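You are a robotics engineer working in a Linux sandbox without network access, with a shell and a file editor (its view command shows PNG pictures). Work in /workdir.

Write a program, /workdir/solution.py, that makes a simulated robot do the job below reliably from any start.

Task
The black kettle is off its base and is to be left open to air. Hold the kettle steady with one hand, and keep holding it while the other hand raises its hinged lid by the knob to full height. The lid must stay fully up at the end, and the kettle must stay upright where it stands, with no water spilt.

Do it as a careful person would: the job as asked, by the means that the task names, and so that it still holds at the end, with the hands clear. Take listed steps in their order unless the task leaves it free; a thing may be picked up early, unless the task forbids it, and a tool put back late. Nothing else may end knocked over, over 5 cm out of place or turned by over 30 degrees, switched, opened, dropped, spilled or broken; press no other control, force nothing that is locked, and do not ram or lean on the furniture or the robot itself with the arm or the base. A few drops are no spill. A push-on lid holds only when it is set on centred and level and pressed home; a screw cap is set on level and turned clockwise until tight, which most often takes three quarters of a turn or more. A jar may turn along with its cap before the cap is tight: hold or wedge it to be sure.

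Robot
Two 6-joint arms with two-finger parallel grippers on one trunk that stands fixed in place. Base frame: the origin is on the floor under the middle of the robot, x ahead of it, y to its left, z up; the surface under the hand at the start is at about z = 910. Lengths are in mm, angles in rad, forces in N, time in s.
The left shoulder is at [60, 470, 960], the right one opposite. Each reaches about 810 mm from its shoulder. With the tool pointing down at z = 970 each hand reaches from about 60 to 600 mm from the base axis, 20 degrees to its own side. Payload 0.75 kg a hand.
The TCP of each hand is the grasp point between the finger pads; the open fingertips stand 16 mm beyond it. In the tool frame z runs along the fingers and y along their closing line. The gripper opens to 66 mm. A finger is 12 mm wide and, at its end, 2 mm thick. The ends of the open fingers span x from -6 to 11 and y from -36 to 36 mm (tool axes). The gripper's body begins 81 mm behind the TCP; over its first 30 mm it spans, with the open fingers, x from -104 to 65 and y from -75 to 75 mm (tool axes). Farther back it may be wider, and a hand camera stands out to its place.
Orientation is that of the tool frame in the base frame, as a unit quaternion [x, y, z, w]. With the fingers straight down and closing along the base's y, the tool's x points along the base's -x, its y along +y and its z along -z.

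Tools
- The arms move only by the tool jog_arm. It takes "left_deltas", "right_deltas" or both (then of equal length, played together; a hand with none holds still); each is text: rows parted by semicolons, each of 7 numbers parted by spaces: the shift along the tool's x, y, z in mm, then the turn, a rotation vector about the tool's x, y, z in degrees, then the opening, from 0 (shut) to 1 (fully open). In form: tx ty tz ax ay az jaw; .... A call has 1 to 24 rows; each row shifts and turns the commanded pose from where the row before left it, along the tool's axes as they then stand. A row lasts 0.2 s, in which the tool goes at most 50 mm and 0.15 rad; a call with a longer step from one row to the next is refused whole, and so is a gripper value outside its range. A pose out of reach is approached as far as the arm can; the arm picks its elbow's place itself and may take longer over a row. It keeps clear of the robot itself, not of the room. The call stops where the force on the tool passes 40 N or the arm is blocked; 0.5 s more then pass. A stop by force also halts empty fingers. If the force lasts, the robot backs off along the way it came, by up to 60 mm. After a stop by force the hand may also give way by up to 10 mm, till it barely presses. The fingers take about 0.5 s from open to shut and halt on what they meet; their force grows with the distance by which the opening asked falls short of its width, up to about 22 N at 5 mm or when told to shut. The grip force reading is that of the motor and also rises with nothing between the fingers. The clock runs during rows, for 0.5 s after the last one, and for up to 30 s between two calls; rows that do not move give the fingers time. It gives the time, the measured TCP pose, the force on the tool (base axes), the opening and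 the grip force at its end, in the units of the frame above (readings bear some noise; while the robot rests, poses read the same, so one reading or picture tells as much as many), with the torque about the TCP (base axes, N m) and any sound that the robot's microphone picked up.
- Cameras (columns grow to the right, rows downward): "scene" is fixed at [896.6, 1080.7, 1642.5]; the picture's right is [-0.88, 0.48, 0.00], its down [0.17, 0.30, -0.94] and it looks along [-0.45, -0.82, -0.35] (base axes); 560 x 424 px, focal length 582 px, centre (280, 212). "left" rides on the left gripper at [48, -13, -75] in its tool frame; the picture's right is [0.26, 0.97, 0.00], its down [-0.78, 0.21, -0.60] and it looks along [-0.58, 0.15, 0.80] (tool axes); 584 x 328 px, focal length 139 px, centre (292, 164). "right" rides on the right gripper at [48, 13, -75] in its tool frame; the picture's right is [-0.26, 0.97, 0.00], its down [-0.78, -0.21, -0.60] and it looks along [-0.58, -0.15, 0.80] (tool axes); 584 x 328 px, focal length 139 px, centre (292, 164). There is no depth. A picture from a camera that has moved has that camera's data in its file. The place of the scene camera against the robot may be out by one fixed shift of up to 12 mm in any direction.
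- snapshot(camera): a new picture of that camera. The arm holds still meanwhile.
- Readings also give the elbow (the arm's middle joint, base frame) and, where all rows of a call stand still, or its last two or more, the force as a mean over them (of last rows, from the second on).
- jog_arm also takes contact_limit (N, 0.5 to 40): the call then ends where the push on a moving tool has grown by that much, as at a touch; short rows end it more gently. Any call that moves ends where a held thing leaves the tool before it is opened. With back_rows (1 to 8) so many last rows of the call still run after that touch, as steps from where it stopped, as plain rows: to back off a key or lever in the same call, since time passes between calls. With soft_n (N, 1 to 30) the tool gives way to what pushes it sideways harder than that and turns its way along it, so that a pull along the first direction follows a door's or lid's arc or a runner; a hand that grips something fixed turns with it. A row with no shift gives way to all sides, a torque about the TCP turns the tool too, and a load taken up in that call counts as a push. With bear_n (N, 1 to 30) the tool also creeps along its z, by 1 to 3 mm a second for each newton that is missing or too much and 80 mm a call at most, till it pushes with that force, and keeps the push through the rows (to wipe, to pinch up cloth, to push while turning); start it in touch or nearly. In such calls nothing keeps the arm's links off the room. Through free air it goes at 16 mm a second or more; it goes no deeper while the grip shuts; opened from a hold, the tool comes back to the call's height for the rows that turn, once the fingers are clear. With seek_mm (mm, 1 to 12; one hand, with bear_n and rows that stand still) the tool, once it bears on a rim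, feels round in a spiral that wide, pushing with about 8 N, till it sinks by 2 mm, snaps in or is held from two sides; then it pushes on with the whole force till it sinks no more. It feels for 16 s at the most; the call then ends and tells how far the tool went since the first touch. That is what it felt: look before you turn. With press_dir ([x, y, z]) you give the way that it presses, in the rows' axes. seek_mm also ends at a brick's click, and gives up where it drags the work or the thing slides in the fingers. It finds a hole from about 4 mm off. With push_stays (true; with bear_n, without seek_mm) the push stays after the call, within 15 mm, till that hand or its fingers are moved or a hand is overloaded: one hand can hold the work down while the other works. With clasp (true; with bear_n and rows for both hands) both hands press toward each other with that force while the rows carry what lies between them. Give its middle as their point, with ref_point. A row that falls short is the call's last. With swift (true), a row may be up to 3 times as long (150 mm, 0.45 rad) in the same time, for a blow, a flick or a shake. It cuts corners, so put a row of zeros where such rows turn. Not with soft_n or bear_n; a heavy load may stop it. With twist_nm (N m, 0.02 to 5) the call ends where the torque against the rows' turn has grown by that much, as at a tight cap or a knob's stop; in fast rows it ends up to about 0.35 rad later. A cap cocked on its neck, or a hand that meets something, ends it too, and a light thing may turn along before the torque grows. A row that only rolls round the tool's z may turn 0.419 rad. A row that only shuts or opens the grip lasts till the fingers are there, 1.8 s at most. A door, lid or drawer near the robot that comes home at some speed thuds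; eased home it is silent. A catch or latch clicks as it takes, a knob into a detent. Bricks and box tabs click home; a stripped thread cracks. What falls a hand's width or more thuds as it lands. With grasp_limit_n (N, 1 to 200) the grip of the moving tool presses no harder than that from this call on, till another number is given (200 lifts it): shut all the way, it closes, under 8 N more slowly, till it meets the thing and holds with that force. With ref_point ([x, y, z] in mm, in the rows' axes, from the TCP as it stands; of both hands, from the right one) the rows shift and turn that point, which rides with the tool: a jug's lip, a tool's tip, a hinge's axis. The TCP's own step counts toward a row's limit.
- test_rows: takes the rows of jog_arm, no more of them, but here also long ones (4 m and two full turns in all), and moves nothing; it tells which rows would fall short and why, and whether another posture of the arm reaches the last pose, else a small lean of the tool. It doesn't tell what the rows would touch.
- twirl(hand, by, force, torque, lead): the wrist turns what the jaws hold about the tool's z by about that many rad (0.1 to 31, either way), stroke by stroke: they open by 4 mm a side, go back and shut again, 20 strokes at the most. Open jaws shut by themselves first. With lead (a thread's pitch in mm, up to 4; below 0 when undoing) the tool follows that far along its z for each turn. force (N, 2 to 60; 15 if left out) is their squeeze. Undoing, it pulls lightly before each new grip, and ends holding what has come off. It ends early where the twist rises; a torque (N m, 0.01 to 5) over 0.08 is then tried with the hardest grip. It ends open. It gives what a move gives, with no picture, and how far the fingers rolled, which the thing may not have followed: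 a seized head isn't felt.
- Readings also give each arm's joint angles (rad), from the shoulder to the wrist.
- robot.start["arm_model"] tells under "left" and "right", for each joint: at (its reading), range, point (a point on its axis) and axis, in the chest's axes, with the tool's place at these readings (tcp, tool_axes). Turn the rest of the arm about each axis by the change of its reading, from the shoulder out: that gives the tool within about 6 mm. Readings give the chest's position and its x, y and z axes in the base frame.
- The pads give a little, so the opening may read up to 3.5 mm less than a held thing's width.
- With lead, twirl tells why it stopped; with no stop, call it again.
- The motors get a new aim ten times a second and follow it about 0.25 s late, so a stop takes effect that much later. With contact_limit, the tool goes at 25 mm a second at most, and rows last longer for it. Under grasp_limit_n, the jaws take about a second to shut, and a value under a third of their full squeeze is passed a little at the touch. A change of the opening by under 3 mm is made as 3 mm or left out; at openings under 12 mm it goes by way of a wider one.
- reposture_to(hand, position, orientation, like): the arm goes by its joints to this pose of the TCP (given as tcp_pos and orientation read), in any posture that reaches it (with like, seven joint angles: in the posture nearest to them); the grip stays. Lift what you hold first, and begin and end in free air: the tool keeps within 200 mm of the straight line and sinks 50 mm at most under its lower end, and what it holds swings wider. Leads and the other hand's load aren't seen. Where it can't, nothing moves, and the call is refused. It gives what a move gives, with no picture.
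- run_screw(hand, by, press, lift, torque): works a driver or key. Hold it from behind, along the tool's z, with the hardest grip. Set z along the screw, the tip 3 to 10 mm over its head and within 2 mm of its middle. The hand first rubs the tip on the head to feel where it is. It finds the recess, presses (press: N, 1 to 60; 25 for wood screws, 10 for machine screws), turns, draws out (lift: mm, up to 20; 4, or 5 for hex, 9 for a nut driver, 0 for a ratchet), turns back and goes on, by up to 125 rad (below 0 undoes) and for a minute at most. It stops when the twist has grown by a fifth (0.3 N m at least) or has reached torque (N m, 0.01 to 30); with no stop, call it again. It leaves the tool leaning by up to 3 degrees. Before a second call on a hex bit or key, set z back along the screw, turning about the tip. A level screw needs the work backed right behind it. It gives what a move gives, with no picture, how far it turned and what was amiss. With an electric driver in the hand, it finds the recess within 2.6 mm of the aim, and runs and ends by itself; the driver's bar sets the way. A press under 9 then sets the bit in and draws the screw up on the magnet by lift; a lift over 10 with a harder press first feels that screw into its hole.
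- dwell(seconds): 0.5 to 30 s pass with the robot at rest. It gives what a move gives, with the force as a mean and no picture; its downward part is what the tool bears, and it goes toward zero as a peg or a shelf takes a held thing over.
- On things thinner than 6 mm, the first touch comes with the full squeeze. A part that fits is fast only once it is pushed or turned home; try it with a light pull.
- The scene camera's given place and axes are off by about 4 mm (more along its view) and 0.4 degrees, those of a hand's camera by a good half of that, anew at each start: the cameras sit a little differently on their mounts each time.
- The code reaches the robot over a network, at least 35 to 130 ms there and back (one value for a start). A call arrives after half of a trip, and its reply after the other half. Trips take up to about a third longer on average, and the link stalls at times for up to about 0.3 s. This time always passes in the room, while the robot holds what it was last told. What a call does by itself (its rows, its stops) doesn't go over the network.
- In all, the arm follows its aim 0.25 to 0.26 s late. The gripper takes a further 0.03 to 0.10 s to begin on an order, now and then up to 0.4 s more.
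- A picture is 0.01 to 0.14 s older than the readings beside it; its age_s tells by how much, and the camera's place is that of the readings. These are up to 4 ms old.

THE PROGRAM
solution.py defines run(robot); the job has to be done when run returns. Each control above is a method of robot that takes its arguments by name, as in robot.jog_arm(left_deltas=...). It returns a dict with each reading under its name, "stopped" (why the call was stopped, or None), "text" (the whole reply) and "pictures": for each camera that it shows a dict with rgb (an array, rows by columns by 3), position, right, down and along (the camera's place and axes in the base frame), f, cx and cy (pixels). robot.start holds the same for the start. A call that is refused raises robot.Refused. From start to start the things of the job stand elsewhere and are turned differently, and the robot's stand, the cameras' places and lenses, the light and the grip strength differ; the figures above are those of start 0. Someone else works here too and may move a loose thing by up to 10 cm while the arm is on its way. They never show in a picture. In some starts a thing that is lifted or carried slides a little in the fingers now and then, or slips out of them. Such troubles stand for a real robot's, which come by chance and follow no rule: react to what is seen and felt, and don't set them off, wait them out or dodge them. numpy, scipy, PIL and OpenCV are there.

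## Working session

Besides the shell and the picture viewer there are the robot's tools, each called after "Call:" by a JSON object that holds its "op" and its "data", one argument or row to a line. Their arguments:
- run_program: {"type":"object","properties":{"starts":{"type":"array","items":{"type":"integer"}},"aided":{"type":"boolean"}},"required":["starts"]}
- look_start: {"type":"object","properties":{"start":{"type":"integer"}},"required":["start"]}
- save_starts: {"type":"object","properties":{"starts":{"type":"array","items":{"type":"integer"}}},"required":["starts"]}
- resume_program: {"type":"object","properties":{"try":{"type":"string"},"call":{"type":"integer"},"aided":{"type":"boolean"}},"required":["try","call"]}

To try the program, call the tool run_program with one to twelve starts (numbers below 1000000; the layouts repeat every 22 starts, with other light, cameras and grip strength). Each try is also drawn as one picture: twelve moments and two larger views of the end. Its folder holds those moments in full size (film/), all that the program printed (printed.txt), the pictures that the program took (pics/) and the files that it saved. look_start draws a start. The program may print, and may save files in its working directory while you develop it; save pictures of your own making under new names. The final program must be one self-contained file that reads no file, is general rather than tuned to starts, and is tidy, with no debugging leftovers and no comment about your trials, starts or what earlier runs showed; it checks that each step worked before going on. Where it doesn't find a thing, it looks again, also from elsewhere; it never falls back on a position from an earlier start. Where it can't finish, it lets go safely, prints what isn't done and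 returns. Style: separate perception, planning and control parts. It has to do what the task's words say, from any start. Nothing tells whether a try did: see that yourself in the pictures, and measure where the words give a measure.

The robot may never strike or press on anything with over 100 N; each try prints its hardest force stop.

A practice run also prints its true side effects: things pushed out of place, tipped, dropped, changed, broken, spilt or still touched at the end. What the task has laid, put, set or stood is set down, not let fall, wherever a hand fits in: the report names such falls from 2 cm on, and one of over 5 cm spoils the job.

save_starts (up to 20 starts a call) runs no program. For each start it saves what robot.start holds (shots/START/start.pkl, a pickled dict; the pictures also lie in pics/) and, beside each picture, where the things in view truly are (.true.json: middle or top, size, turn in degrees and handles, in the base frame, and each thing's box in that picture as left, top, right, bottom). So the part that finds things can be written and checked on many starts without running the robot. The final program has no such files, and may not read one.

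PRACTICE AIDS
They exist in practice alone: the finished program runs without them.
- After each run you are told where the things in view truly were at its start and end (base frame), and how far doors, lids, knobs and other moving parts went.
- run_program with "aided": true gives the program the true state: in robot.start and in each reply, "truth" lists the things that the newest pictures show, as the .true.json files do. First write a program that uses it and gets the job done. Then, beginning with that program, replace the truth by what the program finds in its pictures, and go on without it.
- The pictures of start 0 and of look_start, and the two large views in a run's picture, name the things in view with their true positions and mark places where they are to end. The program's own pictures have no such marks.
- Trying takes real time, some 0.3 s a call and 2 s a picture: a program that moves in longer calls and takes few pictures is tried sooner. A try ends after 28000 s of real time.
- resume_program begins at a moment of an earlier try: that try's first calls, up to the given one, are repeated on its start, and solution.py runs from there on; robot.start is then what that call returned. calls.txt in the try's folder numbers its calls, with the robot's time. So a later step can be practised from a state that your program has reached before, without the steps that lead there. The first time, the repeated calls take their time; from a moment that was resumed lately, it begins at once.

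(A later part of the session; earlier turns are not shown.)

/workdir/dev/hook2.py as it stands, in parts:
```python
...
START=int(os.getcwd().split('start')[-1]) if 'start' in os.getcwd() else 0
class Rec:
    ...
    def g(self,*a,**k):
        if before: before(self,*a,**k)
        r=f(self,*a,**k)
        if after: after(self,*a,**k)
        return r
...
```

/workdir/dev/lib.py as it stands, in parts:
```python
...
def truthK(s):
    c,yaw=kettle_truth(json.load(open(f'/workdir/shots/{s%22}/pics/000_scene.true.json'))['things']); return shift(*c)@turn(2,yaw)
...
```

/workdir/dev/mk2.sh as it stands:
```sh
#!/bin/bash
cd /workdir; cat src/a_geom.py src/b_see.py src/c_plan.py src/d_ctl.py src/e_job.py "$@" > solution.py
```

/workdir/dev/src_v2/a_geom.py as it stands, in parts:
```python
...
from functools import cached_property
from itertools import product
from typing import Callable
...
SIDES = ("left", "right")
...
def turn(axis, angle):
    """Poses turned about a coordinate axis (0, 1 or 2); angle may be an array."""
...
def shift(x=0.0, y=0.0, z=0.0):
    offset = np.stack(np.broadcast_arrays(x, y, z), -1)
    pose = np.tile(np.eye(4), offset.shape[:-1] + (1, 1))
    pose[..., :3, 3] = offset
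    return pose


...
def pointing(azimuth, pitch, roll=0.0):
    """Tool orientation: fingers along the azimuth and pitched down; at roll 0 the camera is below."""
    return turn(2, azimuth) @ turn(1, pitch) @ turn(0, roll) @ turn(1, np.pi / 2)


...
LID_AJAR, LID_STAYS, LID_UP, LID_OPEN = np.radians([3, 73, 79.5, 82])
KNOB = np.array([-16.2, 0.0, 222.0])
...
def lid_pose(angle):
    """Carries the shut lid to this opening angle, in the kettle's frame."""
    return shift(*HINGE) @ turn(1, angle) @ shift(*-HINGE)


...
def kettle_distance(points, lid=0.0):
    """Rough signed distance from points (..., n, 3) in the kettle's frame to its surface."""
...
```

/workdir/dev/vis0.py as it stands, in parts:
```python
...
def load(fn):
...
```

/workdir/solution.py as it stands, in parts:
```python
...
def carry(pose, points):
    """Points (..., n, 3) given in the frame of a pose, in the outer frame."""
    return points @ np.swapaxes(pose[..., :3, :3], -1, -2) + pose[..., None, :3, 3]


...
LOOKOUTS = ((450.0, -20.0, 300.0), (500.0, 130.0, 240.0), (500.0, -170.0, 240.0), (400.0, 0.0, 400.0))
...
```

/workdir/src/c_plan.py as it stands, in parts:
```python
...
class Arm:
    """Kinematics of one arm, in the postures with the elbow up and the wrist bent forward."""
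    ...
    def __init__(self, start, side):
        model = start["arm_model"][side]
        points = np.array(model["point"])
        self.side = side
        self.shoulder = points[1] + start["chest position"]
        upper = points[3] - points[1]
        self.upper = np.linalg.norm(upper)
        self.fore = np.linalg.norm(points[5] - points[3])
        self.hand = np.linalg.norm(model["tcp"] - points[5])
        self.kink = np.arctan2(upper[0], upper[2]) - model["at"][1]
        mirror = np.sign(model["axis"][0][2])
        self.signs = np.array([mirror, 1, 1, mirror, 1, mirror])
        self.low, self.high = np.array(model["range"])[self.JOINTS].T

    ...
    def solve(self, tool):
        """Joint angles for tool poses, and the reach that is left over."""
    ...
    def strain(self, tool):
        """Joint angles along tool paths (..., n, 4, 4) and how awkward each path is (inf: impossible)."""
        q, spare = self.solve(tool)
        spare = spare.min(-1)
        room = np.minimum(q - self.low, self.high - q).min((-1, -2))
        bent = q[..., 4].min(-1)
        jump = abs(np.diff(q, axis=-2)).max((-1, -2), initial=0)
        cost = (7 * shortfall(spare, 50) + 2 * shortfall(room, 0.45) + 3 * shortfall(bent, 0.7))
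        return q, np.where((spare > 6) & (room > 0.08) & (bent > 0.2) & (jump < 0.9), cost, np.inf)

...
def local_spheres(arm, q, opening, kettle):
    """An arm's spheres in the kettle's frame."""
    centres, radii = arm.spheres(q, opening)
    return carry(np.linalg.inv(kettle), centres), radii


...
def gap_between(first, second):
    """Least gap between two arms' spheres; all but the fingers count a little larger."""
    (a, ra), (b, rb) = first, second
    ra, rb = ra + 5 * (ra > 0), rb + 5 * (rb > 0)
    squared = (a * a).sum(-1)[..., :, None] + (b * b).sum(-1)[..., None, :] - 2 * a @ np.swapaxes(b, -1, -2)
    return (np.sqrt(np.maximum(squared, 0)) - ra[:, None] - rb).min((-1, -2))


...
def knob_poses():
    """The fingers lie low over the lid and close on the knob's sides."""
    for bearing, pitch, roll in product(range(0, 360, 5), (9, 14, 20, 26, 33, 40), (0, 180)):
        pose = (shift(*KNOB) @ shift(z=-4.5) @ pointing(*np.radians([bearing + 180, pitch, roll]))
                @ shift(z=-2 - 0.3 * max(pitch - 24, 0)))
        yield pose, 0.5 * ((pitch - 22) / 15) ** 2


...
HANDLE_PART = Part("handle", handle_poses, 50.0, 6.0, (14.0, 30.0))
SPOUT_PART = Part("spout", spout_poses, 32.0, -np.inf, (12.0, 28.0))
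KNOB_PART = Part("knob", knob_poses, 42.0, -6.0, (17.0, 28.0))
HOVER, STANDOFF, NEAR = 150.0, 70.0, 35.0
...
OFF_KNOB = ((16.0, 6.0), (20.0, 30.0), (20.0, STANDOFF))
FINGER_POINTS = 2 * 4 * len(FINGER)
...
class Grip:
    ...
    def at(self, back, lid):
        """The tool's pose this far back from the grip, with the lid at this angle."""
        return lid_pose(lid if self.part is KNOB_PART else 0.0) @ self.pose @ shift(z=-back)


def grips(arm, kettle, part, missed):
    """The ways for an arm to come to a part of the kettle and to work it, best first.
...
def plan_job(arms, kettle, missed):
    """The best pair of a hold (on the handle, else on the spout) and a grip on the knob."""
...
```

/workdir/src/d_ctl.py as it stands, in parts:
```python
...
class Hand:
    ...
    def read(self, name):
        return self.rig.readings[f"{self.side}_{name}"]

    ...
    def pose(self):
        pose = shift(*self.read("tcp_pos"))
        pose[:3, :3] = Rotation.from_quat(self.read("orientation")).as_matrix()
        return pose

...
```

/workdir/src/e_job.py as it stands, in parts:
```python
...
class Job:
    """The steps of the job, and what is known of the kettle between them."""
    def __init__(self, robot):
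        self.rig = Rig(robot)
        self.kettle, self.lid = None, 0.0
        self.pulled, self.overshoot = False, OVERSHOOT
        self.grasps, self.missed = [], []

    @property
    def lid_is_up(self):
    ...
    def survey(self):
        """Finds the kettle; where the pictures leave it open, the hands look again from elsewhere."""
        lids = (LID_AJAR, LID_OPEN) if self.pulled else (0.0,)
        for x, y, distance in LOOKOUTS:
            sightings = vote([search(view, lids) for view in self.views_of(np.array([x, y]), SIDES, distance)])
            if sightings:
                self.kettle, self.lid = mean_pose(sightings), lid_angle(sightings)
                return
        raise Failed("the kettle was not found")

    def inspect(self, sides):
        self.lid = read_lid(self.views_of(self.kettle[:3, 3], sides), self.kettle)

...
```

```bash
cd /workdir; cat > dev/t28.py <<'E'
exec(open('/workdir/dev/lib.py').read())
def desc(g):
    z=g.pose[:3,2]
    return f"{g.side[0]} {g.part.name} b={np.degrees(np.arctan2(-z[1],-z[0])):.0f} p={np.degrees(np.arcsin(-z[2])):.0f} {'up' if g.pose[2,0]>0 else 'dn'} c={g.cost:.1f}"
st=pickle.load(open('/workdir/shots/0/start.pkl','rb')); arms={s:Arm(st,s) for s in SIDES}
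for s,offs in ((7,[(0,0,0),(10,0,0),(0,-10,0),(10,-10,0),(15,-15,0),(0,0,-5),(0,0,5),(30,-30,0)]),(9,[(80,0,0),(56,56,0)]),(5,[(80,0,0)])):
  for dx,dy,a in offs:
    K=shift(dx,dy)@truthK(s)@turn(2,np.radians(a))
    G={(x,p.name):grips(arms[x],K,p,[]) for x in SIDES for p in (HANDLE_PART,SPOUT_PART,KNOB_PART)}
    out=' '.join(f'{x[0]}{p[0]}:{len(g)}' for (x,p),g in G.items())
    try:
        h,l=plan_job(arms,K,[]); sp=[arms[l.side].solve(K@l.at(0,x))[1] for x in np.linspace(0,LID_OPEN,5)]
        out+=f' | {desc(h)} | {desc(l)} gap {gap_between(h.swept,l.swept).min():.0f} spare {np.array(sp)}'
    except Failed:
        for hs,ls in (SIDES,SIDES[::-1]):
            H=G[hs,'handle']+G[hs,'spout']; L=G[ls,'knob']
            if H and L: out+=f' | {hs} holds: best gap {max(gap_between(h.swept,l.swept).min() for h in H[:30] for l in L[:60]):.0f}'
    print(s,dx,dy,a,out,flush=True)
E
python dev/t28.py; grep -h "survey" runs/*_start7/printed.txt runs/*_start51/printed.txt | cut -c1-200
```

```text
7 0 0 0 lh:11 ls:0 lk:7 rh:0 rs:72 rk:0 | r spout b=-180 p=48 dn c=2.2 | l knob b=75 p=9 up c=4.3 gap 12 spare [20.8 18.1 17.1 17.9 20.5]
7 10 0 0 lh:8 ls:0 lk:3 rh:0 rs:72 rk:0 | r spout b=-180 p=48 dn c=2.2 | l knob b=75 p=9 up c=5.5 gap 12 spare [15.2 12.2 11.  11.6 14. ]
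7 0 -10 0 lh:7 ls:0 lk:3 rh:0 rs:72 rk:0 | r spout b=-180 p=48 dn c=2.2 | l knob b=75 p=9 up c=5.9 gap 12 spare [13.1 10.6  9.8 10.8 13.5]
7 10 -10 0 lh:6 ls:0 lk:0 rh:0 rs:72 rk:0
7 15 -15 0 lh:2 ls:0 lk:0 rh:0 rs:72 rk:0
7 0 0 -5 lh:6 ls:0 lk:1 rh:0 rs:72 rk:0 | r spout b=-180 p=48 dn c=2.2 | l knob b=75 p=9 up c=6.3 gap 12 spare [16.3 11.5  8.4  7.4  8.5]
7 0 0 5 lh:13 ls:0 lk:11 rh:0 rs:72 rk:0 | r spout b=-180 p=48 dn c=2.2 | l knob b=70 p=9 up c=4.0 gap 13 spare [19.4 20.3 22.6 26.2 30.6]
7 30 -30 0 lh:0 ls:0 lk:0 rh:0 rs:72 rk:0
9 80 0 0 lh:10 ls:16 lk:3 rh:0 rs:0 rk:0
9 56 56 0 lh:23 ls:25 lk:32 rh:0 rs:0 rk:0
5 80 0 0 lh:7 ls:40 lk:0 rh:0 rs:24 rk:0
survey 15,3,3 | 0.69/13/4 0.65/5/0 0.56/1/0 0.42/1/1 r spout b=-180 p=48 dn w=17.8 [-1.4  2.2  0.4]
```

```bash
cd /workdir; cat > dev/t29.py <<'E'
exec(open('/workdir/dev/lib.py').read())
st=pickle.load(open('/workdir/shots/0/start.pkl','rb')); arms={s:Arm(st,s) for s in SIDES}
a=arms['left']; np.set_printoptions(precision=2); print(a.low,a.high,a.kink,a.upper,a.fore,a.hand)
K=shift(10,-10)@truthK(7); part=KNOB_PART
for pitch in (5,9,14):
  for bearing in range(60,125,10):
    pose = (shift(*KNOB) @ shift(z=-4.5) @ pointing(*np.radians([bearing + 180, pitch, 180]))@ shift(z=-2))
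    stages = [(0, 0, back) for back in (STANDOFF, 45, 25, 12, 0)]+[(lid, 0, 0) for lid in np.linspace(0, LID_OPEN, 9)[1:]]+[(LID_OPEN, *step) for step in OFF_KNOB]
    lids, rises, backs = np.array(stages, float).T
    q,sp=a.solve(K @ lid_pose(lids) @ shift(z=rises) @ pose @ shift(z=-backs))
    c,r=local_spheres(a,q,part.opening,K); g=kettle_distance(c,lids)-r
    print(pitch,bearing,f'spare {sp.min():.0f}@{sp.argmin()} room {np.minimum(q-a.low,a.high-q).min():.2f}@{np.minimum(q-a.low,a.high-q).min(0).argmin()} bent {q[:,4].min():.2f}@{q[:,4].argmin()} jump {abs(np.diff(q,axis=0)).max():.2f} fing {g[:,:FINGER_POINTS].min():.1f} rest {g[:,FINGER_POINTS:].min():.0f}')
E
python dev/t29.py; for d in runs/*_start7 runs/*_start51; do echo $d; tail -4 $d/printed.txt | cut -c1-220; done
```

```text
[-3.05 -1.82  0.03 -3.05 -1.83 -3.05] [3.05 1.22 3.11 3.05 2.2  3.05] 0.1957852766565106 305.83794728581347 300.03764763775894 199.70500744848638
5 60 spare -9@4 room 0.08@1 bent 0.50@12 jump 0.34 fing -6.0 rest 10
5 70 spare 7@7 room 0.30@1 bent 0.38@12 jump 0.31 fing -5.2 rest 16
5 80 spare 9@10 room 0.11@5 bent 0.21@2 jump 0.38 fing -4.9 rest 20
5 90 spare 1@12 room 0.06@5 bent 0.05@1 jump 5.81 fing -4.6 rest 22
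5 100 spare -15@12 room 0.16@2 bent 0.30@2 jump 0.43 fing -4.9 rest 25
5 110 spare -37@12 room 0.16@2 bent 0.55@2 jump 0.24 fing -5.7 rest 28
5 120 spare -64@12 room 0.15@1 bent 0.81@1 jump 0.40 fing -5.6 rest 41
9 60 spare -15@4 room 0.06@1 bent 0.48@12 jump 0.41 fing -5.9 rest 17
9 70 spare 1@6 room 0.22@1 bent 0.42@12 jump 0.31 fing -2.7 rest 21
9 80 spare 4@10 room -0.08@5 bent 0.23@0 jump 0.36 fing -2.4 rest 25
9 90 spare -3@11 room -0.04@5 bent 0.08@0 jump 5.91 fing -2.4 rest 27
9 100 spare -19@12 room 0.16@2 bent 0.33@0 jump 0.62 fing -3.9 rest 30
9 110 spare -41@12 room 0.16@2 bent 0.59@1 jump 0.26 fing -6.4 rest 34
9 120 spare -68@13 room 0.16@2 bent 0.86@0 jump 0.26 fing -6.0 rest 48
14 60 spare -23@4 room 0.07@1 bent 0.57@12 jump 0.40 fing -6.5 rest 29
14 70 spare -9@6 room 0.12@5 bent 0.48@12 jump 0.42 fing -3.7 rest 28
14 80 spare -5@9 room -0.08@5 bent 0.32@0 jump 6.21 fing -2.0 rest 29
14 90 spare -10@10 room -0.05@5 bent 0.24@0 jump 0.38 fing -3.7 rest 32
14 100 spare -25@11 room 0.16@2 bent 0.40@0 jump 0.50 fing -6.4 rest 34
14 110 spare -46@12 room 0.16@2 bent 0.65@0 jump 0.26 fing -6.0 rest 43
14 120 spare -73@13 room 0.16@2 bent 0.93@4 jump 0.33 fing -5.7 rest 54
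runs/012_start7
6 ang 1.6 r 77.9 v -1.7 w 18.9 F [-4.3 16.3 -2.4] 16.9 (0.0, ([483.0, -140.0, 1008.0], 33.0, 0))
   STOPPED jog_arm stopped in row 4 (left hand): the held thing left the tool; the commanded pose is now the measured one
15 ang 7.6 r 78.3 v -1.7 w 0.0 F [-2.2 13.8 -3. ] 16.9 
back (-0.0, ([483.0, -140.0, 1008.0], 34.0, 0))
runs/013_start7
-5 open [ 0.8  0.8 -0.3] closed [0.9 0.8 0.1] w 20.8
-7.5 open [ 0.4  1.1 -4. ] closed [ 0.9  1.1 -4.3] w 22.9
-10 open [ 1.5  1.  -7.6] closed [ 1.4  1.2 -6.6] w 22.9
-14 open [ 1.3  1.2 -7.8] closed [ 3.8  1.5 -6.7] w 22.9
runs/014_start7
80 ang 85.2 r 76.4 v -0.7 w 20.9 F [  0.4 -13.7  -6.3] 16.9 (79.9, ([484.0, -140.0, 1008.0], 34.0, 0))
84 ang 86.2 r 76.1 v -0.8 w 20.0 F [  0.4 -13.6  -2.8] 16.9 
88 ang 89.1 r 75.7 v -0.9 w 19.6 F [-1.  -4.4  2.4] 16.9 (82.0, ([484.0, -139.0, 1008.0], 34.0, 0))
back (82.0, ([484.0, -139.0, 1008.0], 34.0, 0))
runs/017_start51
survey 15,3,3 | 0.69/13/4 0.65/5/0 0.56/1/0 0.42/1/1 r spout b=-180 p=48 dn w=17.8 [-1.4  2.2  0.4]
0.82/11/1 0.76/2/0 0.65/2/0 0.50/1/0 l knob b=75 p=9 up w=21.5 [ 2.8  0.8 -2.2]
raised 79 w=20.4,16.6 lid 82/81.9 lid 82/81.9 Done: the kettle stands upright with its lid fully up, and the hands are clear.
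```

```bash
cd /workdir; python - <<'E'
def sub(fn,a,b):
    s=open(fn).read(); assert s.count(a)==1,(fn,a,s.count(a)); open(fn,'w').write(s.replace(a,b))
sub('src/c_plan.py','''    """The fingers lie low over the lid and close on the knob's sides."""
    for bearing, pitch, roll in product(range(0, 360, 5), (9, 14, 20, 26, 33, 40), (0, 180)):
        pose = (shift(*KNOB) @ shift(z=-4.5) @ pointing(*np.radians([bearing + 180, pitch, roll]))
                @ shift(z=-2 - 0.3 * max(pitch - 24, 0)))
        yield pose, 0.5 * ((pitch - 22) / 15) ** 2
''','''    """The fingers lie low over the lid and close on the knob's sides; at the end of the reach, with their tips."""
    styles = [(pitch, 2 + 0.3 * max(pitch - 24, 0), 0.0) for pitch in (9, 14, 20, 26, 33, 40)]
    styles += [(9, 8, 1.5), (5, 8, 2.5)]
    for bearing, (pitch, short, cost), roll in product(range(0, 360, 5), styles, (0, 180)):
        pose = shift(*KNOB) @ shift(z=-4.5) @ pointing(*np.radians([bearing + 180, pitch, roll])) @ shift(z=-short)
        yield pose, cost + 0.5 * ((pitch - 22) / 15) ** 2
''')
sub('src/c_plan.py','(spare > 6)','(spare > 2)')
E
sed -i 's/^for s,offs in .*/for s,offs in ((7,[(0,0,0),(10,0,0),(0,-10,0),(10,-10,0),(15,-15,0),(20,-20,0),(0,0,-5),(10,-10,-5),(0,0,5),(30,-30,0)]),):/' dev/t28.py; python dev/t28.py
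(OMP_NUM_THREADS=1 python dev/t27.py 0 >/tmp/f0 & OMP_NUM_THREADS=1 python dev/t27.py 1 >/tmp/f1; wait); sort -n /tmp/f0 /tmp/f1 | grep -e '-[sh-]' -e '[sh]-'
```

```text
7 0 0 0 lh:11 ls:0 lk:23 rh:0 rs:72 rk:0 | r spout b=-180 p=48 dn c=2.2 | l knob b=75 p=9 up c=4.3 gap 12 spare [20.8 18.1 17.1 17.9 20.5]
7 10 0 0 lh:9 ls:0 lk:16 rh:0 rs:72 rk:0 | r spout b=-180 p=48 dn c=2.2 | l knob b=75 p=9 up c=5.8 gap 15 spare [20.2 17.3 16.2 17.  19.6]
7 0 -10 0 lh:8 ls:0 lk:13 rh:0 rs:72 rk:0 | r spout b=-180 p=48 dn c=2.2 | l knob b=75 p=9 up c=6.1 gap 15 spare [18.1 15.7 15.1 16.3 19.2]
7 10 -10 0 lh:8 ls:0 lk:12 rh:0 rs:72 rk:0 | r spout b=-180 p=48 dn c=2.2 | l knob b=75 p=9 up c=7.4 gap 15 spare [12.6 10.   9.1 10.  12.7]
7 15 -15 0 lh:3 ls:0 lk:6 rh:0 rs:72 rk:0 | r spout b=-180 p=48 dn c=2.2 | l knob b=75 p=9 up c=9.3 gap 15 spare [6.  3.4 2.4 3.3 5.9]
7 20 -20 0 lh:2 ls:0 lk:0 rh:0 rs:72 rk:0
7 0 0 -5 lh:8 ls:0 lk:15 rh:0 rs:72 rk:0 | r spout b=-180 p=48 dn c=2.2 | l knob b=75 p=9 up c=6.3 gap 15 spare [21.  16.3 13.4 12.5 13.9]
7 10 -10 -5 lh:2 ls:0 lk:4 rh:0 rs:72 rk:0 | r spout b=-180 p=48 dn c=2.2 | l knob b=75 p=5 up c=9.7 gap 14 spare [14.  10.   7.2  5.9  6.3]
7 0 0 5 lh:14 ls:0 lk:29 rh:0 rs:72 rk:0 | r spout b=-180 p=48 dn c=2.2 | l knob b=70 p=9 up c=4.0 gap 13 spare [19.4 20.3 22.6 26.2 30.6]
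7 30 -30 0 lh:0 ls:0 lk:0 rh:0 rs:72 rk:0
7 [ 459.6 -155.2] 33 s ssssssss -ssshh--
9 [510.6  84.8] 30 s ssssssss s--sssss
20 [503.6 -72.8] -56 s ssssssss ssssss--
```

```bash
cd /workdir; python - <<'E'
def sub(fn,a,b):
    s=open(fn).read(); assert s.count(a)==1,(fn,a,s.count(a)); open(fn,'w').write(s.replace(a,b))
sub('src/a_geom.py','from itertools import product','from itertools import cycle, islice, product')
sub('src/e_job.py','for x, y, distance in LOOKOUTS:','for x, y, distance in islice(self.lookouts, len(LOOKOUTS)):')
sub('src/e_job.py','''        self.grasps, self.missed = [], []
''','''        self.grasps, self.missed = [], []
        self.lookouts = cycle(LOOKOUTS)
''')
E
cat > dev/hook4.py <<'E'

_kp=knob_poses
def _only():
    for i,x in enumerate(_kp()):
        if (i//2)%8==(7 if START==7 else 6): yield x
object.__setattr__(KNOB_PART,'poses',_only)
_init=Job.__init__
def _i(s,r):
    _init(s,r)
    for _ in range({7:1,29:2,51:3}[START]): next(s.lookouts)
Job.__init__=_i
E
dev/mk2.sh dev/hook2.py dev/hook4.py; python -c "import ast;ast.parse(open('solution.py').read())"
```

```text
(no output)
```

Call:
{"op": "run_program", "data": {
  "starts": [7,29,51],
  "aided": true
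}}

```text
start 7: the program ran to its end; ended at 210 s after 120 calls; force stops 0; side effects: none; picture: runs/020_start7/film.png
truly, at the start (base frame, mm): kettle middle [483.0, -140.0, 1008.0], turned 34.0 degrees; kettle lid middle [460.0, -155.0, 1109.0], turned to -0.0 degrees (shut 0.0, open 82.0); sugar canister lid middle [600.0, -510.0, 1065.0], turned -90.0 degrees; green dish middle [500.0, -363.0, 933.0], turned -90.0 degrees; sugar canister middle [600.0, -510.0, 990.0], turned -90.0 degrees; kettle switch middle [557.0, -207.0, 932.0], turned to -0.0 degrees (shut 0.0, open 14.0)
truly, at the end (base frame, mm): kettle middle [483.0, -141.0, 1008.0], turned 32.0 degrees; kettle lid middle [501.0, -129.0, 1166.0], turned to 82.0 degrees (shut 0.0, open 82.0); green dish middle [500.0, -363.0, 933.0], turned -90.0 degrees; sugar canister lid middle [600.0, -510.0, 1065.0], turned -90.0 degrees; kettle switch middle [555.0, -209.0, 932.0], turned to 0.0 degrees (shut 0.0, open 14.0)
truly, parts that move: kettle lid turns from 0 (shut) to 82 (open) degrees: -0 at the start, -0 to 82 on the way, 82 at the end; kettle switch turns from 0 (shut) to 14 (open) degrees: -0 at the start, -0 to -0 on the way, 0 at the end
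survey -1,-7,-1 | 0.76/10/1 0.69/4/0 0.62/2/0 0.54/1/0 r spout b=-180 p=48 dn w=18.4 [ 0.6 -2.6  0.7]
0.82/12/0 0.81/2/0 0.72/1/0 0.42/1/0 l knob b=70 p=5 up w=22.9 [ 5.  -2.1 -3.9]
   STOPPED jog_arm stopped in row 4 (left hand): the held thing left the tool; the commanded pose is now the measured one
Trouble: the knob slipped out of the fingers.
lid 3/-0.0 0.89/14/0 0.81/3/0 0.69/1/0 0.47/1/0 l knob b=70 p=5 up w=22.9 [ 4.8 -1.6 -1.8]
pop 4.8/0.1 tw 3.1    STOPPED jog_arm stopped in row 6 (left hand): the held thing left the tool; the commanded pose is now the measured one
Trouble: the knob slipped out of the fingers.
lid 3/-0.0 0.88/14/0 0.80/3/0 0.68/1/0 0.50/1/0 l knob b=70 p=5 up w=22.9 [ 4.9 -2.2 -1.3]
pop 6.1/5.4 tw 0.1 75:75.9/t0 81:82.0/t0 86:82.0/t0 raised 85 w=21.4,17.3 lid 82/81.9 lid 82/82.0 Done: the kettle stands upright with its lid fully up, and the hands are clear.

start 29: the program ran to its end; ended at 107 s after 61 calls; force stops 0; side effects: none; picture: runs/020_start29/film.png
truly, at the start (base frame, mm): kettle middle [483.0, -140.0, 1008.0], turned 34.0 degrees; kettle lid middle [460.0, -155.0, 1109.0], turned to -0.0 degrees (shut 0.0, open 82.0); sugar canister lid middle [600.0, -510.0, 1065.0], turned -90.0 degrees; green dish middle [500.0, -363.0, 933.0], turned -90.0 degrees; sugar canister middle [600.0, -510.0, 990.0], turned -90.0 degrees; kettle switch middle [557.0, -207.0, 932.0], turned to -0.0 degrees (shut 0.0, open 14.0)
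truly, at the end (base frame, mm): kettle middle [483.0, -141.0, 1008.0], turned 34.0 degrees; kettle lid middle [501.0, -129.0, 1166.0], turned to 81.9 degrees (shut 0.0, open 82.0); green dish middle [500.0, -363.0, 933.0], turned -90.0 degrees; sugar canister lid middle [600.0, -510.0, 1065.0], turned -90.0 degrees; kettle switch middle [557.0, -208.0, 932.0], turned to 0.0 degrees (shut 0.0, open 14.0)
truly, parts that move: kettle lid turns from 0 (shut) to 82 (open) degrees: -0 at the start, -0 to 82 on the way, 81.9 at the end; kettle switch turns from 0 (shut) to 14 (open) degrees: -0 at the start, -0 to -0 on the way, 0 at the end
survey 8,2,4 | 0.71/6/4 0.60/5/1 0.64/1/0 0.52/1/0 r spout b=-180 p=48 dn w=17.2 [ 0.3 -1.3 -0.2]
0.84/11/1 0.78/1/0 0.71/0/0 0.63/1/0 l knob b=70 p=9 up w=22.8 [-0.2  0.6  0.5]
pop 6.3/6.4 tw -0.3 75:76.9/t0 81:82.0/t0 86:82.0/t0 raised 83 w=22.8,16.8 lid 82/81.9 lid 82/81.9 Done: the kettle stands upright with its lid fully up, and the hands are clear.

start 51: the program ran to its end; ended at 116 s after 64 calls; force stops 0; side effects: none; picture: runs/020_start51/film.png
truly, at the start (base frame, mm): kettle middle [483.0, -140.0, 1008.0], turned 34.0 degrees; kettle lid middle [460.0, -155.0, 1109.0], turned to -0.0 degrees (shut 0.0, open 82.0); sugar canister lid middle [600.0, -510.0, 1065.0], turned -90.0 degrees; green dish middle [500.0, -363.0, 933.0], turned -90.0 degrees; sugar canister middle [600.0, -510.0, 990.0], turned -90.0 degrees
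truly, at the end (base frame, mm): kettle middle [481.0, -142.0, 1008.0], turned 33.0 degrees; kettle lid middle [499.0, -130.0, 1166.0], turned to 81.9 degrees (shut 0.0, open 82.0); green dish middle [500.0, -363.0, 933.0], turned -90.0 degrees; sugar canister lid middle [600.0, -510.0, 1065.0], turned -90.0 degrees; kettle switch middle [553.0, -211.0, 932.0], turned to 0.0 degrees (shut 0.0, open 14.0)
truly, parts that move: kettle lid turns from 0 (shut) to 82 (open) degrees: -0 at the start, -0 to 82 on the way, 81.9 at the end; kettle switch turns from 0 (shut) to 14 (open) degrees: -0 at the start, -0 to -0 on the way, 0 at the end
survey 17,5,2 | 0.73/15/2 0.63/4/1 0.59/1/0 0.48/2/1 r spout b=-180 p=48 dn w=17.4 [ 0.1 -2.8 -2.7]
0.75/12/8 0.79/1/0 0.63/1/0 0.46/1/0 l knob b=75 p=9 up w=22.9 [-0.3 -1.3 -0.4]
pop 3.6/2.7 tw 1.4 75:72.2/t2 81:77.2/t2 86:82.0/t2 raised 85 w=22.6,17.0 lid 82/81.9 lid 82/81.9 Done: the kettle stands upright with its lid fully up, and the hands are clear.
```

```bash
cd /workdir; sed -i 's/styles += \[(9, 8, 1.5), (5, 8, 2.5)\]/styles += [(9, 8, 1.5), (5, 8, 4.0)]/' src/c_plan.py; grep -n "styles +=" src/c_plan.py
python - <<'E'
for n in ('a_geom','b_see','c_plan','d_ctl'):
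    fn=f'/workdir/src/{n}.py'; s=open(fn).read().strip('\n')+'\n\n\n'; open(fn,'w').write(s)
fn='/workdir/src/e_job.py'; s=open(fn).read().strip('\n')+'\n'; open(fn,'w').write(s)
E
dev/mk2.sh; python - <<'E'
import ast,re,collections
src=open('/workdir/solution.py').read(); t=ast.parse(src)
words=collections.Counter(re.findall(r'[A-Za-z_]\w*',src))
names=set()
for n in ast.walk(t):
    if isinstance(n,(ast.FunctionDef,ast.ClassDef)): names.add(n.name)
    elif isinstance(n,ast.Name) and isinstance(n.ctx,ast.Store): names.add(n.id)
    elif isinstance(n,ast.Attribute) and isinstance(n.ctx,ast.Store): names.add(n.attr)
    elif isinstance(n,ast.alias): names.add(n.asname or n.name)
print('once only:',[n for n in names if words[n]<2])
for f in ast.walk(t):
    if isinstance(f,ast.FunctionDef):
        st={n.id for n in ast.walk(f) if isinstance(n,ast.Name) and isinstance(n.ctx,ast.Store)}|{a.arg for a in f.args.args}
        ld={n.id for n in ast.walk(f) if isinstance(n,ast.Name) and isinstance(n.ctx,ast.Load)}
        if st-ld-{'_','self'}: print(f.name,st-ld)
print([ (i+1,len(l)) for i,l in enumerate(src.splitlines()) if len(l)>120 or l!=l.rstrip()], len(src.splitlines()), src.count('\n\n\n\n'))
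E
grep -n -i "truth\|pickle\|open(\|trial\|debug\|print(" solution.py; sed -n '/^class Job/,$p' solution.py
```

```text
114:    styles += [(9, 8, 1.5), (5, 8, 4.0)]
once only: ['signs', 'run']
[] 1192 0
419:            trials = np.array([pose] + [nudged(pose, step, middle) for step in 1e-4 * np.eye(6)])
420:            misses = ((view.project(carry(trials, edges.points)) - goal) * edges.normals).sum(-1)
1156:            print(f"Trouble: {trouble}.")
1187:            print("Done: the kettle stands upright with its lid fully up, and the hands are clear.")
1190:            print(f"Trouble: {trouble}.")
1192:    print("Not done: the kettle's lid was not seen to stay fully up. Both hands have let go.")
class Job:
    """The steps of the job, and what is known of the kettle between them."""

    def __init__(self, robot):
        self.rig = Rig(robot)
        self.kettle, self.lid = None, 0.0
        self.pulled, self.overshoot = False, OVERSHOOT
        self.grasps, self.missed = [], []
        self.lookouts = cycle(LOOKOUTS)

    @property
    def lid_is_up(self):
        return self.lid >= LID_UP

    def views_of(self, place, sides, distance=300.0):
        """Pictures of a place from these hands, lifted clear, and from the fixed camera."""
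        for hand in map(self.rig.hands.get, sides):
            hand.travel(lookout_pose(hand.arm, place, distance), self.kettle, self.lid)
        return [self.rig.look(camera) for camera in (*sides, "scene")]

    def survey(self):
        """Finds the kettle; where the pictures leave it open, the hands look again from elsewhere."""
        lids = (LID_AJAR, LID_OPEN) if self.pulled else (0.0,)
        for x, y, distance in islice(self.lookouts, len(LOOKOUTS)):
            sightings = vote([search(view, lids) for view in self.views_of(np.array([x, y]), SIDES, distance)])
            if sightings:
                self.kettle, self.lid = mean_pose(sightings), lid_angle(sightings)
                return
        raise Failed("the kettle was not found")

    def inspect(self, sides):
        self.lid = read_lid(self.views_of(self.kettle[:3, 3], sides), self.kettle)

    def take(self, grip, partner):
        """Has a hand take its part, and remembers a grip that misses."""
        grasp = Grasp(self.rig.hands[grip.side], grip, self.kettle, self.lid)
        self.grasps.append(grasp)
        try:
            grasp.take(partner, self.missed)
        except Failed:
            self.missed.append(grasp.grip)
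            raise
        return grasp

    def pull_lid(self, lift, holder):
        """Takes the knob, raises the lid, lets go and looks whether it stays up.

        If a whole swing leaves the lid short, the next one aims farther past the stop.
        """
        try:
            lifter = self.take(lift, holder.grip)
            self.pulled, self.lid = True, LID_OPEN
            Raise(lifter, holder).up_to(LID_OPEN + self.overshoot)
            self.overshoot = min(self.overshoot + OVERSHOOT, 3 * OVERSHOOT)
        except Failed as trouble:
            print(f"Trouble: {trouble}.")
        self.grasps.pop().leave()
        self.inspect([lift.side])
        holder.lid = self.lid

    def open_kettle(self):
        """Holds the kettle while the other hand raises the lid, then lets go and looks at the result."""
        hold, lift = plan_job(self.rig.arms, self.kettle, self.missed)
        holder = self.take(hold, lift)
        self.kettle = upright(holder.kettle)
        for _ in range(PULLS):
            self.pull_lid(lift, holder)
            if self.lid_is_up or not holder.holds:
                break
        self.let_go()
        self.inspect(SIDES)
        if not self.lid_is_up:
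            raise Failed("the lid is not fully up")

    def let_go(self):
        while self.grasps:
            self.grasps.pop().leave()


def run(robot):
    job = Job(robot)
    for _ in range(ATTEMPTS):
        try:
            job.survey()
            if not job.lid_is_up:
                job.open_kettle()
            print("Done: the kettle stands upright with its lid fully up, and the hands are clear.")
            return
        except (Failed, robot.Refused) as trouble:
            print(f"Trouble: {trouble}.")
            job.let_go()
    print("Not done: the kettle's lid was not seen to stay fully up. Both hands have let go.")
```

```bash
cd /workdir; python - <<'E'
def sub(fn,a,b):
    s=open(fn).read(); assert s.count(a)==1,(fn,a,s.count(a)); open(fn,'w').write(s.replace(a,b))
sub('src/c_plan.py','''        mirror = np.sign(model["axis"][0][2])
        self.signs = np.array([mirror, 1, 1, mirror, 1, mirror])
''','')
sub('src/b_see.py','trials = np.array','probes = np.array')
sub('src/b_see.py','carry(trials,','carry(probes,')
sub('src/e_job.py','''    def inspect(self, sides):
''','''    def inspect(self, sides):
        """Lifts these hands clear and reads the lid's angle from new pictures."""
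''')
E
dev/mk2.sh; python -c "import solution; print('ok')"; rm -rf __pycache__; md5sum solution.py; cp solution.py dev/final_v1.py
```

```text
ok
061ba44e70565486d15701fcd0f928c9  solution.py
```

Call:
{"op": "run_program", "data": {
  "starts": [66,67,68,69,70,71,72,73,74,75,76]
}}

```text
start 66: the program ran to its end; ended at 110 s after 65 calls; force stops 0; side effects: none; picture: runs/021_start66/film.png
truly, at the start (base frame, mm): kettle middle [466.0, -6.0, 1008.0], turned -58.0 degrees; kettle lid middle [452.0, 18.0, 1109.0], turned to -0.0 degrees (shut 0.0, open 82.0); sugar canister lid middle [550.0, -510.0, 1065.0], turned -90.0 degrees; sugar canister middle [550.0, -510.0, 990.0], turned -90.0 degrees; green dish middle [374.0, -250.0, 933.0], turned -90.0 degrees; plastic packer middle [610.0, -650.0, 912.0], turned -80.0 degrees
truly, at the end (base frame, mm): kettle middle [466.0, -5.0, 1008.0], turned -58.0 degrees; kettle lid middle [478.0, -24.0, 1166.0], turned to 81.9 degrees (shut 0.0, open 82.0); green dish middle [374.0, -250.0, 933.0], turned -90.0 degrees; kettle switch middle [396.0, -76.0, 932.0], turned to 0.0 degrees (shut 0.0, open 14.0); sugar canister lid middle [550.0, -510.0, 1065.0], turned -90.0 degrees
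truly, parts that move: kettle lid turns from 0 (shut) to 82 (open) degrees: -0 at the start, -0 to 82 on the way, 81.9 at the end; kettle switch turns from 0 (shut) to 14 (open) degrees: -0 at the start, -0 to -0 on the way, 0 at the end
Done: the kettle stands upright with its lid fully up, and the hands are clear.

start 67: the program ran to its end; ended at 114 s after 62 calls; force stops 0; side effects: none; picture: runs/021_start67/film.png
truly, at the start (base frame, mm): kettle middle [497.0, -35.0, 1008.0], turned 84.0 degrees; kettle lid middle [494.0, -63.0, 1109.0], turned to -0.0 degrees (shut 0.0, open 82.0); sugar canister lid middle [550.0, -510.0, 1065.0], turned -90.0 degrees; sugar canister middle [550.0, -510.0, 990.0], turned -90.0 degrees; green dish middle [366.0, -250.0, 933.0], turned -90.0 degrees; plastic packer middle [610.0, -650.0, 912.0], turned -80.0 degrees
truly, at the end (base frame, mm): kettle middle [500.0, -34.0, 1008.0], turned 83.0 degrees; kettle lid middle [502.0, -13.0, 1166.0], turned to 81.9 degrees (shut 0.0, open 82.0); green dish middle [366.0, -250.0, 933.0], turned -90.0 degrees; sugar canister lid middle [550.0, -510.0, 1065.0], turned -90.0 degrees; sugar canister middle [550.0, -510.0, 990.0], turned -90.0 degrees; kettle switch middle [599.0, -22.0, 932.0], turned to 0.0 degrees (shut 0.0, open 14.0)
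truly, parts that move: kettle lid turns from 0 (shut) to 82 (open) degrees: -0 at the start, -0 to 82 on the way, 81.9 at the end; kettle switch turns from 0 (shut) to 14 (open) degrees: -0 at the start, -0 to -0 on the way, 0 at the end
Done: the kettle stands upright with its lid fully up, and the hands are clear.

start 68: the program ran to its end; ended at 104 s after 61 calls; force stops 0; side effects: none; picture: runs/021_start68/film.png
truly, at the start (base frame, mm): kettle middle [504.0, -75.0, 1008.0], turned -87.0 degrees; kettle lid middle [504.0, -47.0, 1109.0], turned to -0.0 degrees (shut 0.0, open 82.0); sugar canister lid middle [550.0, -510.0, 1065.0], turned -90.0 degrees; green dish middle [450.0, -332.0, 933.0], turned -90.0 degrees; sugar canister middle [550.0, -510.0, 990.0], turned -90.0 degrees; plastic packer middle [610.0, -650.0, 912.0], turned -80.0 degrees; kettle switch middle [409.0, -104.0, 932.0], turned to -0.0 degrees (shut 0.0, open 14.0)
truly, at the end (base frame, mm): kettle middle [504.0, -75.0, 1008.0], turned -88.0 degrees; kettle lid middle [506.0, -97.0, 1166.0], turned to 81.9 degrees (shut 0.0, open 82.0); green dish middle [450.0, -332.0, 933.0], turned -90.0 degrees; kettle switch middle [409.0, -103.0, 932.0], turned to 0.0 degrees (shut 0.0, open 14.0); sugar canister lid middle [550.0, -510.0, 1065.0], turned -90.0 degrees; sugar canister middle [550.0, -510.0, 990.0], turned -90.0 degrees
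truly, parts that move: kettle lid turns from 0 (shut) to 82 (open) degrees: -0 at the start, -0 to 82 on the way, 81.9 at the end; kettle switch turns from 0 (shut) to 14 (open) degrees: -0 at the start, -0 to -0 on the way, 0 at the end
Done: the kettle stands upright with its lid fully up, and the hands are clear.

start 69: the program ran to its end; ended at 265 s after 140 calls; force stops 0; side effects: none; picture: runs/021_start69/film.png
truly, at the start (base frame, mm): kettle middle [375.0, -49.0, 1008.0], turned -155.0 degrees; kettle lid middle [400.0, -38.0, 1109.0], turned to -0.0 degrees (shut 0.0, open 82.0); sugar canister lid middle [550.0, -510.0, 1065.0], turned -90.0 degrees; sugar canister middle [550.0, -510.0, 990.0], turned -90.0 degrees; green dish middle [413.0, -250.0, 933.0], turned -90.0 degrees; plastic packer middle [610.0, -650.0, 912.0], turned -80.0 degrees
truly, at the end (base frame, mm): kettle middle [372.0, -47.0, 1008.0], turned -153.0 degrees; kettle lid middle [353.0, -57.0, 1166.0], turned to 81.8 degrees (shut 0.0, open 82.0); kettle switch middle [307.0, 28.0, 932.0], turned to 0.0 degrees (shut 0.0, open 14.0); green dish middle [413.0, -250.0, 933.0], turned -90.0 degrees; sugar canister lid middle [550.0, -510.0, 1065.0], turned -90.0 degrees
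truly, parts that move: kettle lid turns from 0 (shut) to 82 (open) degrees: -0 at the start, -0 to 82 on the way, 81.8 at the end; kettle switch turns from 0 (shut) to 14 (open) degrees: -0 at the start, -0 to -0 on the way, 0 at the end
Trouble: the left hand does not see the kettle where it stood.
Trouble: the knob slipped out of the fingers.
Done: the kettle stands upright with its lid fully up, and the hands are clear.

start 70: the program ran to its end; ended at 179 s after 96 calls; force stops 0; side effects: none; picture: runs/021_start70/film.png
truly, at the start (base frame, mm): kettle middle [452.0, 74.0, 1008.0], turned 147.0 degrees; kettle lid middle [475.0, 58.0, 1109.0], turned to -0.0 degrees (shut 0.0, open 82.0); sugar canister lid middle [600.0, -460.0, 1065.0], turned -90.0 degrees; sugar canister middle [600.0, -460.0, 990.0], turned -90.0 degrees; green dish middle [500.0, -154.0, 933.0], turned -90.0 degrees
truly, at the end (base frame, mm): kettle middle [450.0, 73.0, 1008.0], turned 145.0 degrees; kettle lid middle [431.0, 85.0, 1166.0], turned to 81.9 degrees (shut 0.0, open 82.0); green dish middle [500.0, -154.0, 933.0], turned -90.0 degrees; kettle switch middle [485.0, 166.0, 932.0], turned to 0.0 degrees (shut 0.0, open 14.0); sugar canister lid middle [600.0, -460.0, 1065.0], turned -90.0 degrees
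truly, parts that move: kettle lid turns from 0 (shut) to 82 (open) degrees: -0 at the start, -0 to 82 on the way, 81.9 at the end; kettle switch turns from 0 (shut) to 14 (open) degrees: -0 at the start, -0 to -0 on the way, 0 at the end
Done: the kettle stands upright with its lid fully up, and the hands are clear.

start 71: the program ran to its end; ended at 122 s after 66 calls; force stops 0; side effects: none; picture: runs/021_start71/film.png
truly, at the start (base frame, mm): kettle middle [428.0, 48.0, 1008.0], turned 1.0 degrees; kettle lid middle [400.0, 48.0, 1109.0], turned to -0.0 degrees (shut 0.0, open 82.0); sugar canister lid middle [600.0, -510.0, 1065.0], turned -90.0 degrees; sugar canister middle [600.0, -510.0, 990.0], turned -90.0 degrees; green dish middle [500.0, -213.0, 933.0], turned -90.0 degrees
truly, at the end (base frame, mm): kettle middle [427.0, 44.0, 1008.0], turned 3.0 degrees; kettle lid middle [448.0, 45.0, 1166.0], turned to 81.8 degrees (shut 0.0, open 82.0); green dish middle [500.0, -213.0, 933.0], turned -90.0 degrees; kettle switch middle [455.0, -52.0, 932.0], turned to 0.0 degrees (shut 0.0, open 14.0)
truly, parts that move: kettle lid turns from 0 (shut) to 82 (open) degrees: -0 at the start, -0 to 82 on the way, 81.8 at the end; kettle switch turns from 0 (shut) to 14 (open) degrees: -0 at the start, -0 to -0 on the way, 0 at the end
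Done: the kettle stands upright with its lid fully up, and the hands are clear.

start 72: the program ran to its end; ended at 106 s after 63 calls; force stops 0; side effects: none; picture: runs/021_start72/film.png
truly, at the start (base frame, mm): kettle middle [374.0, -111.0, 1008.0], turned -157.0 degrees; kettle lid middle [400.0, -101.0, 1109.0], turned to -0.0 degrees (shut 0.0, open 82.0); sugar canister lid middle [550.0, -510.0, 1065.0], turned -90.0 degrees; green dish middle [450.0, -393.0, 933.0], turned -90.0 degrees; sugar canister middle [550.0, -510.0, 990.0], turned -90.0 degrees; plastic packer middle [610.0, -650.0, 912.0], turned -80.0 degrees
truly, at the end (base frame, mm): kettle middle [372.0, -112.0, 1008.0], turned -156.0 degrees; kettle lid middle [353.0, -121.0, 1166.0], turned to 81.9 degrees (shut 0.0, open 82.0); kettle switch middle [311.0, -34.0, 932.0], turned to 0.0 degrees (shut 0.0, open 14.0); green dish middle [450.0, -393.0, 933.0], turned -90.0 degrees; sugar canister lid middle [550.0, -510.0, 1065.0], turned -90.0 degrees
truly, parts that move: kettle lid turns from 0 (shut) to 82 (open) degrees: -0 at the start, -0 to 82 on the way, 81.9 at the end; kettle switch turns from 0 (shut) to 14 (open) degrees: -0 at the start, -0 to -0 on the way, 0 at the end
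Done: the kettle stands upright with its lid fully up, and the hands are clear.

start 73: the program ran to its end; ended at 112 s after 62 calls; force stops 0; side effects: none; picture: runs/021_start73/film.png
truly, at the start (base frame, mm): kettle middle [483.0, -140.0, 1008.0], turned 34.0 degrees; kettle lid middle [460.0, -155.0, 1109.0], turned to -0.0 degrees (shut 0.0, open 82.0); sugar canister lid middle [600.0, -510.0, 1065.0], turned -90.0 degrees; green dish middle [500.0, -363.0, 933.0], turned -90.0 degrees; sugar canister middle [600.0, -510.0, 990.0], turned -90.0 degrees; kettle switch middle [557.0, -207.0, 932.0], turned to -0.0 degrees (shut 0.0, open 14.0)
truly, at the end (base frame, mm): kettle middle [482.0, -139.0, 1008.0], turned 34.0 degrees; kettle lid middle [500.0, -126.0, 1166.0], turned to 81.9 degrees (shut 0.0, open 82.0); green dish middle [500.0, -363.0, 933.0], turned -90.0 degrees; sugar canister lid middle [600.0, -510.0, 1065.0], turned -90.0 degrees; kettle switch middle [556.0, -206.0, 932.0], turned to 0.0 degrees (shut 0.0, open 14.0)
truly, parts that move: kettle lid turns from 0 (shut) to 82 (open) degrees: -0 at the start, -0 to 82 on the way, 81.9 at the end; kettle switch turns from 0 (shut) to 14 (open) degrees: -0 at the start, -0 to -0 on the way, 0 at the end
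Done: the kettle stands upright with its lid fully up, and the hands are clear.

start 74: the program ran to its end; ended at 113 s after 61 calls; force stops 0; side effects: none; picture: runs/021_start74/film.png
truly, at the start (base frame, mm): kettle middle [455.0, 42.0, 1008.0], turned 153.0 degrees; kettle lid middle [480.0, 29.0, 1109.0], turned to -0.0 degrees (shut 0.0, open 82.0); sugar canister lid middle [550.0, -510.0, 1065.0], turned -90.0 degrees; sugar canister middle [550.0, -510.0, 990.0], turned -90.0 degrees; green dish middle [450.0, -200.0, 933.0], turned -90.0 degrees; plastic packer middle [610.0, -650.0, 912.0], turned -80.0 degrees
truly, at the end (base frame, mm): kettle middle [455.0, 43.0, 1008.0], turned 153.0 degrees; kettle lid middle [435.0, 52.0, 1166.0], turned to 81.8 degrees (shut 0.0, open 82.0); green dish middle [450.0, -200.0, 933.0], turned -90.0 degrees; kettle switch middle [477.0, 139.0, 932.0], turned to 0.0 degrees (shut 0.0, open 14.0); sugar canister lid middle [550.0, -510.0, 1065.0], turned -90.0 degrees
truly, parts that move: kettle lid turns from 0 (shut) to 82 (open) degrees: -0 at the start, -0 to 82 on the way, 81.8 at the end; kettle switch turns from 0 (shut) to 14 (open) degrees: -0 at the start, -0 to -0 on the way, 0 at the end
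Done: the kettle stands upright with its lid fully up, and the hands are clear.

start 75: the program ran to its end; ended at 116 s after 65 calls; force stops 0; side effects: none; picture: runs/021_start75/film.png
truly, at the start (base frame, mm): kettle middle [535.0, 99.0, 1008.0], turned 30.0 degrees; kettle lid middle [511.0, 85.0, 1109.0], turned to -0.0 degrees (shut 0.0, open 82.0); sugar canister lid middle [600.0, -460.0, 1065.0], turned -90.0 degrees; sugar canister middle [600.0, -460.0, 990.0], turned -90.0 degrees; green dish middle [500.0, -265.0, 933.0], turned -90.0 degrees
truly, at the end (base frame, mm): kettle middle [538.0, 97.0, 1008.0], turned 27.0 degrees; kettle lid middle [557.0, 108.0, 1166.0], turned to 81.8 degrees (shut 0.0, open 82.0); green dish middle [500.0, -265.0, 933.0], turned -90.0 degrees; kettle switch middle [603.0, 22.0, 932.0], turned to 0.0 degrees (shut 0.0, open 14.0); sugar canister lid middle [600.0, -460.0, 1065.0], turned -90.0 degrees
truly, parts that move: kettle lid turns from 0 (shut) to 82 (open) degrees: -0 at the start, -0 to 82 on the way, 81.8 at the end; kettle switch turns from 0 (shut) to 14 (open) degrees: -0 at the start, -0 to -0 on the way, 0 at the end
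Done: the kettle stands upright with its lid fully up, and the hands are clear.

start 76: the program ran to its end; ended at 112 s after 63 calls; force stops 0; side effects: none; picture: runs/021_start76/film.png
truly, at the start (base frame, mm): kettle middle [516.0, -11.0, 1008.0], turned 37.0 degrees; kettle lid middle [493.0, -28.0, 1109.0], turned to -0.0 degrees (shut 0.0, open 82.0); sugar canister lid middle [550.0, -510.0, 1065.0], turned -90.0 degrees; sugar canister middle [550.0, -510.0, 990.0], turned -90.0 degrees; green dish middle [332.0, -250.0, 933.0], turned -90.0 degrees; plastic packer middle [610.0, -650.0, 912.0], turned -80.0 degrees
truly, at the end (base frame, mm): kettle middle [512.0, -15.0, 1008.0], turned 35.0 degrees; kettle lid middle [529.0, -2.0, 1166.0], turned to 82.0 degrees (shut 0.0, open 82.0); green dish middle [332.0, -250.0, 933.0], turned -90.0 degrees; sugar canister lid middle [550.0, -510.0, 1065.0], turned -90.0 degrees; kettle switch middle [587.0, -80.0, 932.0], turned to 0.0 degrees (shut 0.0, open 14.0); sugar canister middle [550.0, -510.0, 990.0], turned -90.0 degrees
truly, parts that move: kettle lid turns from 0 (shut) to 82 (open) degrees: -0 at the start, -0 to 82 on the way, 82 at the end; kettle switch turns from 0 (shut) to 14 (open) degrees: -0 at the start, -0 to -0 on the way, 0 at the end
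Done: the kettle stands upright with its lid fully up, and the hands are clear.
```

```bash
cd /workdir; ls runs/021_start69 runs/021_start69/pics | head -80 | tr '\n' ' '; echo; head -5 runs/021_start69/calls.txt | cut -c1-250; for s in 69 70; do echo == $s; grep -v "jog_arm" runs/021_start$s/calls.txt | cut -c1-60 | tr '\n' ';'; echo; done; grep -i "stop" runs/021_start69/calls.txt | cut -c1-200
```

```text
runs/021_start69: calls.txt film film.png pics printed.txt solution.py  runs/021_start69/pics: 000_left.json 000_left.png 000_right.json 000_right.png 000_scene.json 000_scene.png 003_left.json 003_left.png 004_right.json 004_right.png 005_scene.json 005_scene.png 009_left.json 009_left.png 012_left.json 012_left.png 018_left.json 018_left.png 019_right.json 019_right.png 020_scene.json 020_scene.png 024_right.json 024_right.png 027_right.json 027_right.png 030_right.json 030_right.png 032_right.json 032_right.png 039_left.json 039_left.png 043_left.json 043_left.png 046_left.json 046_left.png 050_left.json 050_left.png 075_left.json 075_left.png 076_scene.json 076_scene.png 080_left.json 080_left.png 083_left.json 083_left.png 086_left.json 086_left.png 088_left.json 088_left.png 117_left.json 117_left.png 118_scene.json 118_scene.png 122_left.json 122_left.png 124_left.json 124_left.png 127_left.json 127_left.png 131_left.json 131_left.png 156_left.json 156_left.png 157_scene.json 157_scene.png 166_left.json 166_left.png 167_right.json 167_right.png 168_scene.json 
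1 2.4 s jog_arm
2 4.6 s jog_arm
3 4.6 s snapshot
4 4.7 s snapshot
5 4.7 s snapshot
== 69
3 4.6 s snapshot;4 4.7 s snapshot;5 4.7 s snapshot;8 16.0 s snapshot;10 22.3 s snapshot;14 36.5 s snapshot;15 36.5 s snapshot;16 36.6 s snapshot;19 48.0 s snapshot;21 53.7 s snapshot;24 56.1 s snapshot;26 57.8 s snapshot;31 67.9 s snapshot;34 75.7 s snapshot;37 78.3 s snapshot;40 80.9 s snapshot;60 117.8 s snapshot;61 117.9 s snapshot;64 128.4 s snapshot;66 135.2 s snapshot;69 137.8 s snapshot;71 139.4 s snapshot;95 182.8 s snapshot;96 182.8 s snapshot;99 193.2 s snapshot;101 200.0 s snapshot;104 203.0 s snapshot;107 205.4 s snapshot;129 245.2 s snapshot;130 245.3 s snapshot;138 264.5 s snapshot;139 264.5 s snapshot;140 264.6 s snapshot;
== 70
3 4.6 s snapshot;4 4.7 s snapshot;5 4.8 s snapshot;8 16.3 s snapshot;10 21.9 s snapshot;13 24.6 s snapshot;15 26.3 s snapshot;20 36.5 s snapshot;23 43.8 s snapshot;26 46.7 s snapshot;28 48.4 s snapshot;50 92.3 s snapshot;51 92.4 s snapshot;54 102.6 s snapshot;57 110.3 s snapshot;60 112.8 s snapshot;62 114.6 s snapshot;85 160.2 s snapshot;86 160.3 s snapshot;94 178.6 s snapshot;95 178.7 s snapshot;96 178.8 s snapshot;
```

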